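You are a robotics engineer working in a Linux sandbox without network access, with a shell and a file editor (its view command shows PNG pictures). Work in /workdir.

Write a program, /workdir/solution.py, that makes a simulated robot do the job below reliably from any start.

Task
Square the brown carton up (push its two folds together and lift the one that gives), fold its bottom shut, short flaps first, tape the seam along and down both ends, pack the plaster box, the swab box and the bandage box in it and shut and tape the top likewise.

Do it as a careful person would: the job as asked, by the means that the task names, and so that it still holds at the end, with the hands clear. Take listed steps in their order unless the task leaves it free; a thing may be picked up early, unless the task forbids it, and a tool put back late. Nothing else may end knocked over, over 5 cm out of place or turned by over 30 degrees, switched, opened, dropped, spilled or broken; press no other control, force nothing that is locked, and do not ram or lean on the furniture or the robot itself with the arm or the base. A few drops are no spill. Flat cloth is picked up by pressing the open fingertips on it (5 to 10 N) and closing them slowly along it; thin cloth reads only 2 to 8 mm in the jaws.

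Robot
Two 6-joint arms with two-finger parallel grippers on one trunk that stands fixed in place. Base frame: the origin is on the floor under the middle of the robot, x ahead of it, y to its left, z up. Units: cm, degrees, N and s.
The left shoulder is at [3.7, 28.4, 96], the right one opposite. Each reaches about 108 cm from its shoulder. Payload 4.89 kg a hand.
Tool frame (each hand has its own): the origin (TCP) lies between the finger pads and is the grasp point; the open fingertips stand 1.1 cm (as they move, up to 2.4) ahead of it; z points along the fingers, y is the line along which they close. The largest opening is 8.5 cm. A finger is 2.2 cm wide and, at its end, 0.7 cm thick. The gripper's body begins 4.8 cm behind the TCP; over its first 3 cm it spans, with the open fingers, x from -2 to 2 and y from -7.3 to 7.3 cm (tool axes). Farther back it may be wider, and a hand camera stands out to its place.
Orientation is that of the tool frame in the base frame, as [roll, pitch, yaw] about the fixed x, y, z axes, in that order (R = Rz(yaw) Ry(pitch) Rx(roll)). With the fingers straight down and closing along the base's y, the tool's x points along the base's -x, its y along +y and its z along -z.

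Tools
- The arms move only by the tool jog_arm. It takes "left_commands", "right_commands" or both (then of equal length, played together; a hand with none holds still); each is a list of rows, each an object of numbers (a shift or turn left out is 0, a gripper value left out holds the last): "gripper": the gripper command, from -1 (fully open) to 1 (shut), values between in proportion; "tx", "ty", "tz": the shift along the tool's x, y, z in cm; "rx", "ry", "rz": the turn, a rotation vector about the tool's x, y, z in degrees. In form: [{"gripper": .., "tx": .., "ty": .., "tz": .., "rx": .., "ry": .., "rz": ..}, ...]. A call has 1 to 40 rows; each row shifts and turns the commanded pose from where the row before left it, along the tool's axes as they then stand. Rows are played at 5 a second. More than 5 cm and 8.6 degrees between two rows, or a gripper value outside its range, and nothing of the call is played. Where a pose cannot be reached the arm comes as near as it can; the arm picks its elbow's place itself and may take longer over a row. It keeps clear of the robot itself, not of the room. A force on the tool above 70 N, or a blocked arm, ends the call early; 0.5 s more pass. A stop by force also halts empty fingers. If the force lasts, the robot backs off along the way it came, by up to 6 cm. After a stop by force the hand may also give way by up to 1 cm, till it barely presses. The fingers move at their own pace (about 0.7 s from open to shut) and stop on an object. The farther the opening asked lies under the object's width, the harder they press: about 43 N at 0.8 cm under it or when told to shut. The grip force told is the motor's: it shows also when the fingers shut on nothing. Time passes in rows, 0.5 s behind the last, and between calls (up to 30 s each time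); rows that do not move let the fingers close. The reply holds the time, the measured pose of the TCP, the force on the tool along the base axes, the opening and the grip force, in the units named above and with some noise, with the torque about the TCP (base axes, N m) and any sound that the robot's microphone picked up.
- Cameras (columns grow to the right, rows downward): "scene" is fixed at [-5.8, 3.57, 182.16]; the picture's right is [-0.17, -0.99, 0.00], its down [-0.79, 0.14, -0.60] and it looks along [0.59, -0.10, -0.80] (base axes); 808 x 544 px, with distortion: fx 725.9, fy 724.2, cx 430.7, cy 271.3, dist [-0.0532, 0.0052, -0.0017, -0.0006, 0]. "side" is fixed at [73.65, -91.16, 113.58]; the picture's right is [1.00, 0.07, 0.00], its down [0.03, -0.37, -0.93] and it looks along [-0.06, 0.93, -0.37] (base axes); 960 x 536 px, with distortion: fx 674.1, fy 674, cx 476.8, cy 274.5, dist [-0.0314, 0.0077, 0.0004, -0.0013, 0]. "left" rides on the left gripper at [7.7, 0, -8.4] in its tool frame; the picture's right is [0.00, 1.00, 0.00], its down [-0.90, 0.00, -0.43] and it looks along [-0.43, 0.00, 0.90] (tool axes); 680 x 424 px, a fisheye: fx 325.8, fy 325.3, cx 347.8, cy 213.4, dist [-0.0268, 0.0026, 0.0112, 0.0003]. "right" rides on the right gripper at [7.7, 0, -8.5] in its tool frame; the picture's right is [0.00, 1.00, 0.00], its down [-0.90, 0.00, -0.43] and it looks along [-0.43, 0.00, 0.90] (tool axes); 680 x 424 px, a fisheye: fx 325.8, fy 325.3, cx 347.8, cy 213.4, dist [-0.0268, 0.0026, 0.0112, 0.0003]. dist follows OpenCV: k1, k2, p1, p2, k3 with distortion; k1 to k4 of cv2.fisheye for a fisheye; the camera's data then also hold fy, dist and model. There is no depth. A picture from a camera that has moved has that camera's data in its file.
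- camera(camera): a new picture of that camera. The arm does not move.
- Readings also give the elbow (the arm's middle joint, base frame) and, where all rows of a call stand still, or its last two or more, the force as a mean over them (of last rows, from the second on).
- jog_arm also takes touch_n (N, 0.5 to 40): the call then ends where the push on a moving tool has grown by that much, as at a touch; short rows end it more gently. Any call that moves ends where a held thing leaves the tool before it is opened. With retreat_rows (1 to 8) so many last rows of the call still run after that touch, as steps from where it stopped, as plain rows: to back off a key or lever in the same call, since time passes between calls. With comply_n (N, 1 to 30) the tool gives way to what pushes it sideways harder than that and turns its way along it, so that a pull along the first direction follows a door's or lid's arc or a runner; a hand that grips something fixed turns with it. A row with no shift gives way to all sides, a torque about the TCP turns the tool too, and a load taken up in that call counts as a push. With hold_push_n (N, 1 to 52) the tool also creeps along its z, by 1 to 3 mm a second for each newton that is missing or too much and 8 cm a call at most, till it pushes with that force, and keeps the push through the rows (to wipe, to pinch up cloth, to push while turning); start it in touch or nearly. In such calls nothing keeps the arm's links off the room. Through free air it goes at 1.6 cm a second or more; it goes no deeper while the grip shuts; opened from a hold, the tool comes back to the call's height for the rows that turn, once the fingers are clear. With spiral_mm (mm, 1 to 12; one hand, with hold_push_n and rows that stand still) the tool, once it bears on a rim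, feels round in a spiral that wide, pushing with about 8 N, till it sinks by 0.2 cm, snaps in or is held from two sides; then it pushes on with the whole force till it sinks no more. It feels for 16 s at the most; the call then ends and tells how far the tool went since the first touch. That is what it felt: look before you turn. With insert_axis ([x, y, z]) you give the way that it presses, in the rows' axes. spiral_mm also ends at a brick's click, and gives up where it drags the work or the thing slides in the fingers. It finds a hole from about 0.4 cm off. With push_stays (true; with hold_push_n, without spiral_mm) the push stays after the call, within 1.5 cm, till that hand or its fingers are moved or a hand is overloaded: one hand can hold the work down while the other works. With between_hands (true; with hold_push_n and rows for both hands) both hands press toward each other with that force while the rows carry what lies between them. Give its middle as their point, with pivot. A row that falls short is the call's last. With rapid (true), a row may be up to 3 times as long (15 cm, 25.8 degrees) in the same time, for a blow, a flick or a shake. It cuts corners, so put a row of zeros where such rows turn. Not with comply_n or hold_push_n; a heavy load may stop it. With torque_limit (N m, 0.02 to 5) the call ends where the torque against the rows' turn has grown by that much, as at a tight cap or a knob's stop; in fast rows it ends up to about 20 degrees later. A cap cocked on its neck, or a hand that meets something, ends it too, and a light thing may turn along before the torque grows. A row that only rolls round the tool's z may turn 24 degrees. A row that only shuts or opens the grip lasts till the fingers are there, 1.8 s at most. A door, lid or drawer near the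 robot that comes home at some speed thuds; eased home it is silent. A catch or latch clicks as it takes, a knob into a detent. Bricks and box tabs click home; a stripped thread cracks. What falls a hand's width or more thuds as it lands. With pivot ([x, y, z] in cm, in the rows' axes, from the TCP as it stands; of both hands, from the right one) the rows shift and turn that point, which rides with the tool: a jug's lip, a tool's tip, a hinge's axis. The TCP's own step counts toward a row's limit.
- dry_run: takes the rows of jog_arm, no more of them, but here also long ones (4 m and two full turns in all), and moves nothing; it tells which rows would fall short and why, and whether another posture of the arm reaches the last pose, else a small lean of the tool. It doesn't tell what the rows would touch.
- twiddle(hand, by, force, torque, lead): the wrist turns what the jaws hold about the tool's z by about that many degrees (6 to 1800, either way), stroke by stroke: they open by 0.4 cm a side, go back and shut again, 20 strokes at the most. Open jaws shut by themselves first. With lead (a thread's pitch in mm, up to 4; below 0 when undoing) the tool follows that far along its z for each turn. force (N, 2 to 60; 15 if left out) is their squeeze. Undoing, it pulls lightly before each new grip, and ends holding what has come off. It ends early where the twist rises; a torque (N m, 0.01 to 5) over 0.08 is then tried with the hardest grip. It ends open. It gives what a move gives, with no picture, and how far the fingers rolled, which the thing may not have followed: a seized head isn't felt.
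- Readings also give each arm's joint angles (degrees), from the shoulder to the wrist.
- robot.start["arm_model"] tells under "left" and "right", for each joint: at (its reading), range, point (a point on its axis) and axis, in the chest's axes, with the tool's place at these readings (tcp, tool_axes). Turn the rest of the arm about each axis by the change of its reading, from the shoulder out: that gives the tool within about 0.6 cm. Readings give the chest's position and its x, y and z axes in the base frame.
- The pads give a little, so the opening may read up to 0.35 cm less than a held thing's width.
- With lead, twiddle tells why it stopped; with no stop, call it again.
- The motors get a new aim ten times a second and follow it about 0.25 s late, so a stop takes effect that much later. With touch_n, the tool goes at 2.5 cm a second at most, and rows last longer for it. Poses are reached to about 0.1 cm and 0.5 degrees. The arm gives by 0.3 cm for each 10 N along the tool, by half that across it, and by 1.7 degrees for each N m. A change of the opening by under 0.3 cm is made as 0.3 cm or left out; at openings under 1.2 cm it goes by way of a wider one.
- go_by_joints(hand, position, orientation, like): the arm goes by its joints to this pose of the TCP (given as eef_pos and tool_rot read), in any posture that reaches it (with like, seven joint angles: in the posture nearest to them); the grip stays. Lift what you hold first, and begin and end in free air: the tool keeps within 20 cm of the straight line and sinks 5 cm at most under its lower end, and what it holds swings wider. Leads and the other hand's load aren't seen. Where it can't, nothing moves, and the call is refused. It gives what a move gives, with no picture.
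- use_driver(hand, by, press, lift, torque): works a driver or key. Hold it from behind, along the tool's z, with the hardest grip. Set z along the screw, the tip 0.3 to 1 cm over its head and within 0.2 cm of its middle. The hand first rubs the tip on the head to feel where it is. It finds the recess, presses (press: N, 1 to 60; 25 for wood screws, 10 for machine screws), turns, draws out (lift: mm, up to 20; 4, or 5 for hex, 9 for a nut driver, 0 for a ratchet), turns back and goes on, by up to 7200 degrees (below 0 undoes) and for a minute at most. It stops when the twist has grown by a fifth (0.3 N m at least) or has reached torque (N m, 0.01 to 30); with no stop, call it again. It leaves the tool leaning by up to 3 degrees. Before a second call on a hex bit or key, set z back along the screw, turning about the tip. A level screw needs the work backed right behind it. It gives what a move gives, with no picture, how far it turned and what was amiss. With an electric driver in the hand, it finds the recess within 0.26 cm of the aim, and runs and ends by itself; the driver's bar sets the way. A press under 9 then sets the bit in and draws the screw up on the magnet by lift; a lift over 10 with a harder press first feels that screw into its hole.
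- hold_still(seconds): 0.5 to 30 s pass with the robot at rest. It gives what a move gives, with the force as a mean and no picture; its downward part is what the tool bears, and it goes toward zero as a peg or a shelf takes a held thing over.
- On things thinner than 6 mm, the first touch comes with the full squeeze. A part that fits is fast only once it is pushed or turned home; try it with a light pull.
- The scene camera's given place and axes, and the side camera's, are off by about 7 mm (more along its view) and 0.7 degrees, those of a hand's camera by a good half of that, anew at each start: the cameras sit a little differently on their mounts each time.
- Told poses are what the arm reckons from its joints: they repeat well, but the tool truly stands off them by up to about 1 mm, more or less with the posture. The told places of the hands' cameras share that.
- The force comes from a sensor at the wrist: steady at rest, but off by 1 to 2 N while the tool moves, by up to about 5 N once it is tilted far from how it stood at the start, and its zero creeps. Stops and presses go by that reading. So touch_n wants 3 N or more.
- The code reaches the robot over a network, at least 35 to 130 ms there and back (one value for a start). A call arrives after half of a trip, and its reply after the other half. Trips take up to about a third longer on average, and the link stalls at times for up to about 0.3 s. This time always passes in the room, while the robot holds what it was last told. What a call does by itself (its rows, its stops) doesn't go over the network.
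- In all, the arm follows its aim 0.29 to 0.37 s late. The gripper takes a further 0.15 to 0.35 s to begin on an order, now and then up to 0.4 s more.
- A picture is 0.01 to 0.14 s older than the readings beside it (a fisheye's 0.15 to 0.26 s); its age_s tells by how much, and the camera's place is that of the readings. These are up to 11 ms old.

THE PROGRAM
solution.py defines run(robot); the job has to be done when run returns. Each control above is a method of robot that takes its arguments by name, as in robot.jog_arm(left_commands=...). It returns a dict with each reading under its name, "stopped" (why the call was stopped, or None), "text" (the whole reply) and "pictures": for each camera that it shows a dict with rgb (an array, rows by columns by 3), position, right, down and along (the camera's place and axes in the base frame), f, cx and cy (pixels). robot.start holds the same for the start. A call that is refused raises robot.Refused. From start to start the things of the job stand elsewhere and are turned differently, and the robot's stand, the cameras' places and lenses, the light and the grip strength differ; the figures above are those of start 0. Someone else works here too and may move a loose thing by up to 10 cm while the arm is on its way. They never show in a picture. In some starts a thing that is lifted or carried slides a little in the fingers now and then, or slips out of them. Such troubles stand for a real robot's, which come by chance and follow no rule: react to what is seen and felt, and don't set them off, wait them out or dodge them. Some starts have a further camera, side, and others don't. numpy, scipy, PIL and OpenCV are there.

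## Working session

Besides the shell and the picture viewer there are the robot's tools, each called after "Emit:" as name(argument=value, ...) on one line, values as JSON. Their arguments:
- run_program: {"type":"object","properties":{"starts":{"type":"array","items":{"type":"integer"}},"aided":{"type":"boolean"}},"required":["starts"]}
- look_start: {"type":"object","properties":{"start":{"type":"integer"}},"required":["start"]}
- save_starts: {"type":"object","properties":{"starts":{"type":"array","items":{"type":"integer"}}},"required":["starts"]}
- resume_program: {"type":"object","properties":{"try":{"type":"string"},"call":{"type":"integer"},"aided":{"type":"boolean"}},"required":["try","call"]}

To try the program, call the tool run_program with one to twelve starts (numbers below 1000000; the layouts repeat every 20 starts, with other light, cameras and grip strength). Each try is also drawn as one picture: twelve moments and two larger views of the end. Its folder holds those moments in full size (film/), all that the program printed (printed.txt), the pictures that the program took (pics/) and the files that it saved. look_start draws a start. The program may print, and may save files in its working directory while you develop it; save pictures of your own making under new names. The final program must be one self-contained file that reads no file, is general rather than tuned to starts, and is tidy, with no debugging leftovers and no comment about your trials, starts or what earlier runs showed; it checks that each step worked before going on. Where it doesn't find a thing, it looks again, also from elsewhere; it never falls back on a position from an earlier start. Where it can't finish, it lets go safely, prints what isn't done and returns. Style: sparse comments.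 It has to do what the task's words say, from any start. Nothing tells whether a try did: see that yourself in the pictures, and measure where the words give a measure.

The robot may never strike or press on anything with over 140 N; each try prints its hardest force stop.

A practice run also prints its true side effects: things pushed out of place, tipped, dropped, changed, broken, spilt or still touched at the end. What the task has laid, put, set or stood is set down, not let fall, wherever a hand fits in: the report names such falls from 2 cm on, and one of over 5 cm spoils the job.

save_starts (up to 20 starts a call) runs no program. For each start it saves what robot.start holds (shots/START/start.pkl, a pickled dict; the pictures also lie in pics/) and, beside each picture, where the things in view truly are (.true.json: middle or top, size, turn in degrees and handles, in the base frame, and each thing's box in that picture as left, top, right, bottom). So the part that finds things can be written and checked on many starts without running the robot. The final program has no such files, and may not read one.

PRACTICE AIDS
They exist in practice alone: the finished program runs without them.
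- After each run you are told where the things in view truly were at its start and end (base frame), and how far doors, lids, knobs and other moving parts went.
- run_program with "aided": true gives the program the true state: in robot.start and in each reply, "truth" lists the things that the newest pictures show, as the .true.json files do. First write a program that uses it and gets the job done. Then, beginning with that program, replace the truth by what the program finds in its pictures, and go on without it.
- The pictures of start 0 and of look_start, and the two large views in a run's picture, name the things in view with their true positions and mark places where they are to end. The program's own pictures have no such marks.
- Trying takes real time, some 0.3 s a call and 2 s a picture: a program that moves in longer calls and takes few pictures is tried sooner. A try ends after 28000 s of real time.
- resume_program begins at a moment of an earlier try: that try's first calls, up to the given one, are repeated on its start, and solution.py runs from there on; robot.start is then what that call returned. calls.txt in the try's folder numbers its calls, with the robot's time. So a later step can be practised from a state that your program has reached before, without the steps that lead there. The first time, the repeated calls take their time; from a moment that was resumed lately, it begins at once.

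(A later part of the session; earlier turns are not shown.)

Emit:
run_program(starts=[123,143,100,101,106,110], aided=true)

```text
start 123: the program ran to its end; ended at 216 s after 79 calls; force stops 0; side effects: none; picture: runs/052_start123/film.png
truly, at the start (base frame, cm): brown carton middle [40.9, -14.1, 72.2], turned -99.0 degrees; plaster box middle [31.5, 13.5, 73.6], turned -103.0 degrees; brown carton inside top [36.8, -13.4, 79.8], turned -99.0 degrees; swab box middle [41.6, 7.4, 73.9], turned -87.0 degrees; bandage box middle [52.6, 12.3, 73.8], turned 164.0 degrees; carton leaflet middle [64.5, -23.2, 85.3], turned -90.0 degrees; brown carton back top flap middle [47.1, -30.2, 73.1], turned to 0.0 degrees (shut 90.0, open 0.0); brown carton front top flap middle [49.5, -15.4, 72.2], turned to 0.0 degrees (shut 90.0, open 0.0); brown carton left top flap middle [49.6, -11.9, 72.8], turned to 0.0 degrees (shut 90.0, open 0.0); brown carton right top flap middle [46.2, -33.6, 72.4], turned to -0.0 degrees (shut 90.0, open 0.0); brown carton back wall middle [38.6, -28.9, 73.1], turned to 178.0 degrees (shut 90.0, open 0.0); brown carton left wall middle [41.5, -10.6, 72.8], turned to 2.0 degrees (shut 90.0, open 0.0); brown carton right wall middle [38.1, -32.4, 72.4], turned to 2.0 degrees (shut 90.0, open 0.0); brown carton back bottom flap middle [30.1, -27.6, 73.1], turned to 0.0 degrees (shut 90.0, open 0.0); brown carton front bottom flap middle [32.4, -12.8, 72.2], turned to 0.0 degrees (shut 90.0, open 0.0); brown carton left bottom flap middle [33.3, -9.4, 72.8], turned to 0.0 degrees (shut 90.0, open 0.0)
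truly, at the end (base frame, cm): brown carton middle [35.2, -21.7, 84.4], turned -43.0 degrees; plaster box middle [31.5, 13.5, 73.6], turned -103.0 degrees; brown carton inside top [40.4, -16.1, 88.6], turned -43.0 degrees; swab box middle [41.6, 7.4, 73.9], turned -87.0 degrees; bandage box middle [52.6, 12.3, 73.8], turned 164.0 degrees; brown carton left bottom flap middle [35.0, -11.1, 89.0], turned to 87.1 degrees (shut 90.0, open 0.0); brown carton front bottom flap middle [37.2, -19.5, 91.6], turned to 51.7 degrees (shut 90.0, open 0.0); brown carton back bottom flap middle [43.6, -12.7, 91.6], turned to 51.7 degrees (shut 90.0, open 0.0); brown carton left wall middle [32.3, -8.4, 84.4], turned to 89.9 degrees (shut 90.0, open 0.0); brown carton right bottom flap middle [45.8, -21.1, 89.0], turned to 87.1 degrees (shut 90.0, open 0.0); brown carton back wall middle [45.7, -10.5, 84.4], turned to 90.1 degrees (shut 90.0, open 0.0); brown carton right wall middle [48.6, -23.7, 84.4], turned to 89.9 degrees (shut 90.0, open 0.0); brown carton left top flap middle [32.3, -8.4, 76.2], turned to -0.0 degrees (shut 90.0, open 0.0); brown carton back top flap middle [45.6, -10.5, 75.8], turned to 1.6 degrees (shut 90.0, open 0.0); brown carton front top flap middle [35.2, -21.7, 75.8], turned to 0.3 degrees (shut 90.0, open 0.0); brown carton right top flap middle [48.6, -23.7, 76.2], turned to -0.0 degrees (shut 90.0, open 0.0)
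truly, parts that move: brown carton back top flap turns from 90 (shut) to 0 (open) degrees: 0 at the start, -0.2 to 3.1 on the way, 1.6 at the end; brown carton front top flap turns from 90 (shut) to 0 (open) degrees: 0 at the start, 0 to 1.9 on the way, 0.3 at the end; brown carton left top flap turns from 90 (shut) to 0 (open) degrees: 0 at the start, 0 to 0 on the way, -0 at the end; brown carton right top flap turns from 90 (shut) to 0 (open) degrees: -0 at the start, -0 to -0 on the way, -0 at the end; brown carton back wall turns from 90 (shut) to 0 (open) degrees: 178 at the start, 45.7 to 178 on the way, 90.1 at the end; brown carton left wall turns from 90 (shut) to 0 (open) degrees: 2 at the start, 2 to 134.3 on the way, 89.9 at the end; brown carton right wall turns from 90 (shut) to 0 (open) degrees: 2 at the start, 2 to 134.3 on the way, 89.9 at the end; brown carton back bottom flap turns from 90 (shut) to 0 (open) degrees: 0 at the start, -1.5 to 90 on the way, 51.7 at the end
Stopped: cannot find the tape gun. Not done: shut and tape its bottom, turn it over, pack the plaster box, pack the swab box, pack the bandage box, shut and tape its top.
215.9 capped

start 143: the program ran to its end; ended at 211 s after 78 calls; force stops 0; side effects: none; picture: runs/052_start143/film.png
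truly, at the start (base frame, cm): brown carton middle [40.9, -14.1, 72.2], turned -99.0 degrees; plaster box middle [31.5, 13.5, 73.6], turned -103.0 degrees; brown carton inside top [36.8, -13.4, 79.8], turned -99.0 degrees; swab box middle [41.6, 7.5, 73.9], turned -87.0 degrees; bandage box middle [52.6, 12.3, 73.8], turned 164.0 degrees; carton leaflet middle [64.5, -23.2, 85.3], turned -90.0 degrees; brown carton front top flap middle [49.5, -15.4, 72.2], turned to 0.0 degrees (shut 90.0, open 0.0); brown carton back top flap middle [47.2, -30.2, 73.1], turned to 0.0 degrees (shut 90.0, open 0.0); brown carton left top flap middle [49.6, -11.9, 72.8], turned to 0.0 degrees (shut 90.0, open 0.0); brown carton right top flap middle [46.2, -33.6, 72.4], turned to -0.0 degrees (shut 90.0, open 0.0); brown carton back wall middle [38.6, -28.9, 73.1], turned to 178.0 degrees (shut 90.0, open 0.0); brown carton left wall middle [41.5, -10.6, 72.8], turned to 2.0 degrees (shut 90.0, open 0.0); brown carton right wall middle [38.1, -32.4, 72.4], turned to 2.0 degrees (shut 90.0, open 0.0); brown carton front bottom flap middle [32.4, -12.8, 72.2], turned to 0.0 degrees (shut 90.0, open 0.0); brown carton back bottom flap middle [30.1, -27.6, 73.1], turned to 0.0 degrees (shut 90.0, open 0.0); brown carton left bottom flap middle [33.3, -9.3, 72.8], turned to 0.0 degrees (shut 90.0, open 0.0)
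truly, at the end (base frame, cm): brown carton middle [35.2, -21.6, 84.4], turned -43.0 degrees; plaster box middle [31.5, 13.5, 73.6], turned -103.0 degrees; brown carton inside top [40.4, -16.1, 88.6], turned -43.0 degrees; swab box middle [41.6, 7.5, 73.9], turned -87.0 degrees; bandage box middle [52.6, 12.3, 73.8], turned 164.0 degrees; brown carton left bottom flap middle [35.1, -11.0, 89.0], turned to 87.1 degrees (shut 90.0, open 0.0); brown carton front bottom flap middle [37.2, -19.5, 91.6], turned to 51.8 degrees (shut 90.0, open 0.0); brown carton back bottom flap middle [43.7, -12.6, 91.6], turned to 51.8 degrees (shut 90.0, open 0.0); brown carton left wall middle [32.3, -8.4, 84.4], turned to 89.9 degrees (shut 90.0, open 0.0); brown carton right bottom flap middle [45.8, -21.1, 89.0], turned to 87.1 degrees (shut 90.0, open 0.0); brown carton back wall middle [45.7, -10.5, 84.4], turned to 90.1 degrees (shut 90.0, open 0.0); brown carton right wall middle [48.6, -23.7, 84.4], turned to 89.9 degrees (shut 90.0, open 0.0); brown carton left top flap middle [32.3, -8.4, 76.2], turned to 0.0 degrees (shut 90.0, open 0.0); brown carton front top flap middle [35.2, -21.6, 75.8], turned to 0.7 degrees (shut 90.0, open 0.0); brown carton back top flap middle [45.6, -10.5, 75.8], turned to 1.6 degrees (shut 90.0, open 0.0); brown carton right top flap middle [48.6, -23.7, 76.2], turned to -0.0 degrees (shut 90.0, open 0.0)
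truly, parts that move: brown carton front top flap turns from 90 (shut) to 0 (open) degrees: 0 at the start, 0 to 2.3 on the way, 0.7 at the end; brown carton back top flap turns from 90 (shut) to 0 (open) degrees: 0 at the start, -0.2 to 2.5 on the way, 1.6 at the end; brown carton left top flap turns from 90 (shut) to 0 (open) degrees: 0 at the start, 0 to 0 on the way, 0 at the end; brown carton right top flap turns from 90 (shut) to 0 (open) degrees: -0 at the start, -0 to -0 on the way, -0 at the end; brown carton back wall turns from 90 (shut) to 0 (open) degrees: 178 at the start, 45.5 to 178 on the way, 90.1 at the end; brown carton left wall turns from 90 (shut) to 0 (open) degrees: 2 at the start, 2 to 134.5 on the way, 89.9 at the end; brown carton right wall turns from 90 (shut) to 0 (open) degrees: 2 at the start, 2 to 134.5 on the way, 89.9 at the end; brown carton front bottom flap turns from 90 (shut) to 0 (open) degrees: 0 at the start, -1.4 to 90.4 on the way, 51.8 at the end
Stopped: cannot find the tape gun. Not done: shut and tape its bottom, turn it over, pack the plaster box, pack the swab box, pack the bandage box, shut and tape its top.
211.1 capped

start 100: the program ran to its end; ended at 191 s after 67 calls; force stops 0; side effects: carton gun on the floor; carton back bottom is still touched; carton front bottom is still touched; picture: runs/052_start100/film.png
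truly, at the start (base frame, cm): brown carton middle [72.1, -14.2, 72.2], turned -45.0 degrees; plaster box middle [44.4, -0.7, 73.6], turned 177.0 degrees; brown carton inside top [69.1, -17.1, 79.8], turned -45.0 degrees; swab box middle [53.0, 6.9, 73.9], turned -32.0 degrees; bandage box middle [67.6, 12.2, 73.8], turned -40.0 degrees; brown carton back bottom flap middle [76.6, -30.9, 73.1], turned to 0.0 degrees (shut 90.0, open 0.0); brown carton front bottom flap middle [66.0, -20.3, 72.2], turned to 0.0 degrees (shut 90.0, open 0.0); brown carton right bottom flap middle [79.3, -33.1, 72.4], turned to -0.0 degrees (shut 90.0, open 0.0); brown carton left bottom flap middle [63.8, -17.5, 72.8], turned to 0.0 degrees (shut 90.0, open 0.0); brown carton back wall middle [82.7, -24.8, 73.1], turned to 178.0 degrees (shut 90.0, open 0.0); brown carton right wall middle [85.2, -27.3, 72.4], turned to 2.0 degrees (shut 90.0, open 0.0); brown carton left wall middle [69.6, -11.7, 72.8], turned to 2.0 degrees (shut 90.0, open 0.0); brown carton left top flap middle [75.4, -5.9, 72.8], turned to 0.0 degrees (shut 90.0, open 0.0); brown carton back top flap middle [88.8, -18.7, 73.1], turned to 0.0 degrees (shut 90.0, open 0.0); brown carton right top flap middle [91.0, -21.4, 72.4], turned to -0.0 degrees (shut 90.0, open 0.0); brown carton front top flap middle [78.2, -8.1, 72.2], turned to 0.0 degrees (shut 90.0, open 0.0)
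truly, at the end (base frame, cm): brown carton middle [60.9, -22.9, 84.4], turned -45.0 degrees; plaster box middle [44.4, -0.7, 73.6], turned 177.0 degrees; brown carton inside top [66.3, -17.5, 88.6], turned -45.0 degrees; swab box middle [53.0, 6.9, 73.9], turned -32.0 degrees; bandage box middle [67.6, 12.2, 73.8], turned -40.0 degrees; brown carton left bottom flap middle [61.1, -12.3, 88.8], turned to 90.0 degrees (shut 90.0, open 0.0); brown carton front bottom flap middle [63.6, -20.2, 89.2], turned to 90.3 degrees (shut 90.0, open 0.0); brown carton back bottom flap middle [69.2, -14.8, 89.2], turned to 90.3 degrees (shut 90.0, open 0.0); brown carton left wall middle [58.5, -9.6, 84.4], turned to 89.3 degrees (shut 90.0, open 0.0); brown carton back wall middle [71.9, -12.1, 84.4], turned to 90.7 degrees (shut 90.0, open 0.0); brown carton right bottom flap middle [71.7, -22.7, 88.8], turned to 90.0 degrees (shut 90.0, open 0.0); brown carton left top flap middle [58.5, -9.6, 76.1], turned to -0.0 degrees (shut 90.0, open 0.0); brown carton back top flap middle [71.7, -12.2, 75.8], turned to 2.5 degrees (shut 90.0, open 0.0); brown carton front top flap middle [61.0, -22.9, 75.8], turned to 1.1 degrees (shut 90.0, open 0.0); brown carton right wall middle [74.3, -25.4, 84.4], turned to 89.3 degrees (shut 90.0, open 0.0); brown carton right top flap middle [74.3, -25.4, 76.2], turned to 0.2 degrees (shut 90.0, open 0.0)
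truly, parts that move: brown carton back bottom flap turns from 90 (shut) to 0 (open) degrees: 0 at the start, -1.5 to 90.3 on the way, 90.3 at the end; brown carton front bottom flap turns from 90 (shut) to 0 (open) degrees: 0 at the start, -1.4 to 90.5 on the way, 90.3 at the end; brown carton right bottom flap turns from 90 (shut) to 0 (open) degrees: -0 at the start, -0 to 92.4 on the way, 90 at the end; brown carton left bottom flap turns from 90 (shut) to 0 (open) degrees: 0 at the start, 0 to 99.8 on the way, 90 at the end; brown carton back wall turns from 90 (shut) to 0 (open) degrees: 178 at the start, 45.3 to 178 on the way, 90.7 at the end; brown carton right wall turns from 90 (shut) to 0 (open) degrees: 2 at the start, 2 to 134.7 on the way, 89.3 at the end; brown carton left wall turns from 90 (shut) to 0 (open) degrees: 2 at the start, 2 to 134.7 on the way, 89.3 at the end; brown carton left top flap turns from 90 (shut) to 0 (open) degrees: 0 at the start, 0 to 0 on the way, -0 at the end
k 14 tilt 87 from [ 11. -17.  32.] to {} None

start 101: the program ran to its end; ended at 197 s after 67 calls; force stops 0; side effects: carton back bottom is still touched; carton front bottom is still touched; picture: runs/052_start101/film.png
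truly, at the start (base frame, cm): brown carton middle [52.7, -5.6, 72.2], turned -51.0 degrees; plaster box middle [29.4, 8.2, 73.6], turned 31.0 degrees; brown carton inside top [49.4, -8.2, 79.8], turned -51.0 degrees; swab box middle [42.2, 13.5, 73.9], turned 50.0 degrees; bandage box middle [49.4, 22.9, 73.8], turned 48.0 degrees; brown carton back bottom flap middle [55.3, -22.7, 73.1], turned to 0.0 degrees (shut 90.0, open 0.0); brown carton back wall middle [62.0, -17.3, 73.1], turned to 178.0 degrees (shut 90.0, open 0.0); brown carton right bottom flap middle [57.8, -25.2, 72.4], turned to -0.0 degrees (shut 90.0, open 0.0); brown carton right wall middle [64.2, -20.1, 72.4], turned to 2.0 degrees (shut 90.0, open 0.0); brown carton back top flap middle [68.8, -11.9, 73.1], turned to 0.0 degrees (shut 90.0, open 0.0); brown carton right top flap middle [70.7, -14.9, 72.4], turned to -0.0 degrees (shut 90.0, open 0.0); brown carton left top flap middle [57.0, 2.3, 72.8], turned to 0.0 degrees (shut 90.0, open 0.0); brown carton front bottom flap middle [45.9, -11.0, 72.2], turned to 0.0 degrees (shut 90.0, open 0.0); brown carton left bottom flap middle [44.1, -8.0, 72.8], turned to 0.0 degrees (shut 90.0, open 0.0); brown carton left wall middle [50.5, -2.8, 72.8], turned to 2.0 degrees (shut 90.0, open 0.0); brown carton front top flap middle [59.4, -0.2, 72.2], turned to 0.0 degrees (shut 90.0, open 0.0)
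truly, at the end (base frame, cm): brown carton middle [52.8, -19.1, 84.4], turned -35.0 degrees; plaster box middle [29.4, 8.2, 73.6], turned 31.0 degrees; brown carton inside top [57.2, -12.8, 88.6], turned -35.0 degrees; swab box middle [42.2, 13.5, 73.9], turned 50.0 degrees; bandage box middle [49.4, 22.9, 73.8], turned 48.0 degrees; brown carton left bottom flap middle [51.1, -8.4, 88.8], turned to 90.0 degrees (shut 90.0, open 0.0); brown carton front bottom flap middle [55.0, -16.0, 89.2], turned to 90.3 degrees (shut 90.0, open 0.0); brown carton back bottom flap middle [59.1, -9.4, 89.2], turned to 90.3 degrees (shut 90.0, open 0.0); brown carton left wall middle [47.9, -6.2, 84.4], turned to 91.3 degrees (shut 90.0, open 0.0); brown carton back wall middle [61.3, -6.3, 84.4], turned to 88.7 degrees (shut 90.0, open 0.0); brown carton right bottom flap middle [63.0, -17.0, 88.8], turned to 90.0 degrees (shut 90.0, open 0.0); brown carton left top flap middle [47.9, -6.2, 76.1], turned to -0.0 degrees (shut 90.0, open 0.0); brown carton right wall middle [66.2, -19.1, 84.4], turned to 91.3 degrees (shut 90.0, open 0.0); brown carton front top flap middle [52.8, -19.1, 75.8], turned to 0.5 degrees (shut 90.0, open 0.0); brown carton back top flap middle [61.3, -6.4, 75.8], turned to 1.1 degrees (shut 90.0, open 0.0); brown carton right top flap middle [66.2, -19.2, 76.1], turned to 0.1 degrees (shut 90.0, open 0.0)
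truly, parts that move: brown carton back bottom flap turns from 90 (shut) to 0 (open) degrees: 0 at the start, -1.5 to 90.3 on the way, 90.3 at the end; brown carton back wall turns from 90 (shut) to 0 (open) degrees: 178 at the start, 45.3 to 178 on the way, 88.7 at the end; brown carton right bottom flap turns from 90 (shut) to 0 (open) degrees: -0 at the start, -0 to 98.1 on the way, 90 at the end; brown carton right wall turns from 90 (shut) to 0 (open) degrees: 2 at the start, 2 to 134.7 on the way, 91.3 at the end; brown carton back top flap turns from 90 (shut) to 0 (open) degrees: 0 at the start, 0 to 3.4 on the way, 1.1 at the end; brown carton right top flap turns from 90 (shut) to 0 (open) degrees: -0 at the start, -0 to 0.1 on the way, 0.1 at the end; brown carton left top flap turns from 90 (shut) to 0 (open) degrees: 0 at the start, 0 to 0 on the way, -0 at the end; brown carton front bottom flap turns from 90 (shut) to 0 (open) degrees: 0 at the start, -1.5 to 90.6 on the way, 90.3 at the end
k 15 tilt 91 from [  9. -13.  34.] to {} None

start 106: the program ran to its end; ended at 207 s after 72 calls; force stops 0; side effects: carton back bottom is still touched; carton front bottom is still touched; picture: runs/052_start106/film.png
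truly, at the start (base frame, cm): brown carton middle [71.4, -2.4, 72.2], turned -50.0 degrees; plaster box middle [41.8, 16.6, 73.6], turned -44.0 degrees; brown carton inside top [68.2, -5.1, 79.8], turned -50.0 degrees; swab box middle [49.7, 25.5, 73.9], turned -54.0 degrees; bandage box middle [64.3, 27.5, 73.8], turned -132.0 degrees; brown carton left bottom flap middle [62.8, -5.0, 72.8], turned to 0.0 degrees (shut 90.0, open 0.0); brown carton front bottom flap middle [64.8, -8.0, 72.2], turned to 0.0 degrees (shut 90.0, open 0.0); carton leaflet middle [90.7, 13.7, 85.3], turned -42.0 degrees; brown carton left wall middle [69.2, 0.3, 72.8], turned to 2.0 degrees (shut 90.0, open 0.0); brown carton back bottom flap middle [74.4, -19.5, 73.1], turned to 0.0 degrees (shut 90.0, open 0.0); brown carton left top flap middle [75.5, 5.5, 72.8], turned to 0.0 degrees (shut 90.0, open 0.0); brown carton right bottom flap middle [76.9, -21.9, 72.4], turned to -0.0 degrees (shut 90.0, open 0.0); brown carton back wall middle [81.0, -14.0, 73.1], turned to 178.0 degrees (shut 90.0, open 0.0); brown carton front top flap middle [78.1, 3.1, 72.2], turned to 0.0 degrees (shut 90.0, open 0.0); brown carton right wall middle [83.3, -16.7, 72.4], turned to 2.0 degrees (shut 90.0, open 0.0)
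truly, at the end (base frame, cm): brown carton middle [60.8, -8.9, 84.4], turned -42.0 degrees; plaster box middle [41.8, 16.6, 73.6], turned -44.0 degrees; brown carton inside top [65.9, -3.1, 88.6], turned -42.0 degrees; swab box middle [49.7, 25.5, 73.9], turned -54.0 degrees; bandage box middle [64.3, 27.5, 73.8], turned -132.0 degrees; brown carton left bottom flap middle [60.4, 1.9, 88.8], turned to 90.0 degrees (shut 90.0, open 0.0); brown carton back bottom flap middle [68.3, -0.1, 89.2], turned to 90.3 degrees (shut 90.0, open 0.0); brown carton front bottom flap middle [63.3, -6.0, 89.2], turned to 90.3 degrees (shut 90.0, open 0.0); brown carton left wall middle [57.5, 4.4, 84.4], turned to 90.9 degrees (shut 90.0, open 0.0); brown carton back wall middle [70.8, 2.8, 84.4], turned to 89.1 degrees (shut 90.0, open 0.0); brown carton right bottom flap middle [71.3, -8.0, 88.8], turned to 90.0 degrees (shut 90.0, open 0.0); brown carton left top flap middle [57.5, 4.4, 76.1], turned to -0.0 degrees (shut 90.0, open 0.0); brown carton back top flap middle [70.6, 2.5, 75.8], turned to 4.5 degrees (shut 90.0, open 0.0); brown carton right wall middle [74.2, -10.5, 84.4], turned to 90.9 degrees (shut 90.0, open 0.0); brown carton front top flap middle [60.8, -8.8, 75.8], turned to 1.4 degrees (shut 90.0, open 0.0); brown carton right top flap middle [74.1, -10.5, 76.1], turned to -0.0 degrees (shut 90.0, open 0.0)
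truly, parts that move: brown carton left bottom flap turns from 90 (shut) to 0 (open) degrees: 0 at the start, 0 to 99.1 on the way, 90 at the end; brown carton front bottom flap turns from 90 (shut) to 0 (open) degrees: 0 at the start, -1.4 to 90.6 on the way, 90.3 at the end; brown carton left wall turns from 90 (shut) to 0 (open) degrees: 2 at the start, 2 to 134.7 on the way, 90.9 at the end; brown carton back bottom flap turns from 90 (shut) to 0 (open) degrees: 0 at the start, -6.6 to 90.3 on the way, 90.3 at the end; brown carton left top flap turns from 90 (shut) to 0 (open) degrees: 0 at the start, 0 to 0 on the way, -0 at the end; brown carton right bottom flap turns from 90 (shut) to 0 (open) degrees: -0 at the start, -0 to 97 on the way, 90 at the end; brown carton back wall turns from 90 (shut) to 0 (open) degrees: 178 at the start, 45.3 to 178 on the way, 89.1 at the end; brown carton front top flap turns from 90 (shut) to 0 (open) degrees: 0 at the start, 0 to 3.1 on the way, 1.4 at the end
k 11 tilt 70 from [ 18. -12.  26.] to [ 13.7 -20.4   7.7] 90

start 110: the program ran to its end; ended at 189 s after 66 calls; force stops 0; side effects: carton back bottom is still touched; carton front bottom is still touched; picture: runs/052_start110/film.png
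truly, at the start (base frame, cm): brown carton middle [65.0, 0.0, 72.2], turned -45.0 degrees; plaster box middle [41.9, 10.7, 73.6], turned 55.0 degrees; brown carton inside top [62.0, -3.0, 79.8], turned -45.0 degrees; swab box middle [47.2, 21.5, 73.9], turned -86.0 degrees; bandage box middle [55.5, 26.5, 73.8], turned -45.0 degrees; brown carton back bottom flap middle [69.5, -16.7, 73.1], turned to 0.0 degrees (shut 90.0, open 0.0); brown carton back wall middle [75.6, -10.6, 73.1], turned to 178.0 degrees (shut 90.0, open 0.0); brown carton right bottom flap middle [72.3, -18.9, 72.4], turned to -0.0 degrees (shut 90.0, open 0.0); brown carton right wall middle [78.1, -13.1, 72.4], turned to 2.0 degrees (shut 90.0, open 0.0); brown carton front bottom flap middle [58.9, -6.1, 72.2], turned to 0.0 degrees (shut 90.0, open 0.0); brown carton back top flap middle [81.7, -4.5, 73.1], turned to 0.0 degrees (shut 90.0, open 0.0); brown carton left bottom flap middle [56.7, -3.4, 72.8], turned to 0.0 degrees (shut 90.0, open 0.0); brown carton right top flap middle [83.9, -7.3, 72.4], turned to -0.0 degrees (shut 90.0, open 0.0); brown carton left wall middle [62.5, 2.5, 72.8], turned to 2.0 degrees (shut 90.0, open 0.0); brown carton front top flap middle [71.1, 6.1, 72.2], turned to 0.0 degrees (shut 90.0, open 0.0); brown carton left top flap middle [68.4, 8.3, 72.8], turned to 0.0 degrees (shut 90.0, open 0.0)
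truly, at the end (base frame, cm): brown carton middle [55.4, -10.1, 84.4], turned -45.0 degrees; plaster box middle [41.9, 10.7, 73.6], turned 55.0 degrees; brown carton inside top [60.8, -4.6, 88.6], turned -45.0 degrees; swab box middle [47.2, 21.5, 73.9], turned -86.0 degrees; bandage box middle [55.5, 26.5, 73.8], turned -45.0 degrees; brown carton left bottom flap middle [55.7, 0.3, 88.8], turned to 90.0 degrees (shut 90.0, open 0.0); brown carton front bottom flap middle [58.1, -7.4, 89.2], turned to 90.3 degrees (shut 90.0, open 0.0); brown carton back bottom flap middle [63.9, -2.2, 89.2], turned to 90.3 degrees (shut 90.0, open 0.0); brown carton left wall middle [53.1, 3.1, 84.4], turned to 88.0 degrees (shut 90.0, open 0.0); brown carton back wall middle [66.6, 0.5, 84.4], turned to 92.0 degrees (shut 90.0, open 0.0); brown carton right bottom flap middle [66.3, -9.9, 88.8], turned to 90.0 degrees (shut 90.0, open 0.0); brown carton left top flap middle [53.1, 3.1, 76.1], turned to -0.0 degrees (shut 90.0, open 0.0); brown carton front top flap middle [55.5, -10.0, 75.8], turned to 1.2 degrees (shut 90.0, open 0.0); brown carton right wall middle [68.9, -12.7, 84.4], turned to 88.0 degrees (shut 90.0, open 0.0); brown carton back top flap middle [66.4, 0.3, 75.8], turned to 3.3 degrees (shut 90.0, open 0.0); brown carton right top flap middle [68.9, -12.6, 76.1], turned to 1.3 degrees (shut 90.0, open 0.0)
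truly, parts that move: brown carton back bottom flap turns from 90 (shut) to 0 (open) degrees: 0 at the start, -1.5 to 90.3 on the way, 90.3 at the end; brown carton back wall turns from 90 (shut) to 0 (open) degrees: 178 at the start, 45.5 to 178 on the way, 92 at the end; brown carton right bottom flap turns from 90 (shut) to 0 (open) degrees: -0 at the start, -0 to 97.3 on the way, 90 at the end; brown carton right wall turns from 90 (shut) to 0 (open) degrees: 2 at the start, 2 to 134.5 on the way, 88 at the end; brown carton front bottom flap turns from 90 (shut) to 0 (open) degrees: 0 at the start, -1.4 to 90.8 on the way, 90.3 at the end; brown carton back top flap turns from 90 (shut) to 0 (open) degrees: 0 at the start, 0 to 3.3 on the way, 3.3 at the end; brown carton left bottom flap turns from 90 (shut) to 0 (open) degrees: 0 at the start, 0 to 100.1 on the way, 90 at the end; brown carton right top flap turns from 90 (shut) to 0 (open) degrees: -0 at the start, -0 to 1.3 on the way, 1.3 at the end
k 12 tilt 77 from [ 17. -15.  28.] to {} None
```

```bash
cd /workdir; ls; wc -l src/*.py
```

```text
dev
final.py
mk.sh
pics
runs
shots
solution.py
src
start0
v
   364 src/core.py
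    80 src/dev.py
   370 src/eyes.py
     2 src/lay.py
   877 src/steps.py
     9 src/t0.py
    22 src/t1.py
    23 src/t2.py
    46 src/t3.py
    12 src/t4.py
    11 src/t5.py
    22 src/t6.py
    21 src/t7.py
    36 src/t8.py
    12 src/t9.py
  1907 total
```

```bash
cd /workdir; cat dev/log.sh; cat mk.sh; W=220 dev/log.sh 052 123 "shut " | head -60
```

```text
#!/bin/bash
# dev/log.sh RUN START [from] [to]
f=/workdir/runs/$1_start$2/log.txt
sed -n "/${3:-.}/,/${4:-ZZZZ}/p" $f | sed -E "s/ +/ /g; s/\[ /[/g; s/ \]/]/g; s/'(left|right)': //g; s/np.float64//g; s/'//g; s/, /,/g" | cut -c1-${W:-170}
#!/bin/bash
cd /workdir; cat $(for n in "$@"; do echo src/$n.py; done) > solution.py
[shut 0.03] t=177.0 | l [-4.08 -0.07 18.74] F [3.3 0.3 19.6] g 8.68 | r [6.76 -8.15 24.41] F [-1.1 0.2 1.] g 0.0
 moved brown carton [1.3 -1.3 0.] tilt 90 t None
SEE #15 carton at [-6.9 -14.8] 46 err [0.02 -0.3] -0.1 [(capped,0.58)] capped 90 backB=90 backT=3 frontB=90 leftB=90 rightB=90 rightW=91
SEE #15 carton at [-7. -14.7] 46 err [0.02 -0.2] -0.3 0 seam 0 backB=90 backT=3 frontB=90 leftB=90 rightB=90 rightW=91
SEE #16 red tape gun at [33.7 -5.1] 81 err [-0.12 -0.18] 0.2 0.4 
SEE #17 red tape gun at [33.6 -5.2] 81 err [-0.26 -0.17] 0.0 1.0 
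plan take the gun -0.87 {(1.5,),None}
plan take the gun -0.87 {(1.5,),None}
plan take the gun -0.25 {(1.5,),None}
plan take the gun -2.14 {(1.5,),None}
plan take the gun -1.4 {(1.5,),None}
plan take the gun 0.28 {(1.5,),None}
SEE #18 red tape gun at [33.6 -5.1] 81 err [-0.14 -0.15] 0.0 0.45 
SEE #19 red tape gun at [33.7 -5.2] 81 err [-0.24 -0.19] 0.0 1.0 
SEE red tape gun none
SEE #21 red tape gun at [33.7 -5.1] 81 err [-0.13 -0.16] 0.2 0.5 
SEE #22 red tape gun at [33.6 -5.1] 81 err [-0.13 -0.15] 0.2 0.4 
SEE #23 red tape gun at [33.6 -5.1] 81 err [-0.13 -0.14] 0.2 0.44 
[failed] t=212.0 | l [-5.33 0.03 18.71] F [3.2 0.4 19.1] g 8.75 | r [37.57 -25.61 25.25] F [-0.5 -0.2 -0.6] g 8.5
 STATE backB=90 backT=3 frontB=90 leftB=90 rightB=90 rightW=90 walls [-0.05 0.31 12.42] 0.5
FAILED
```

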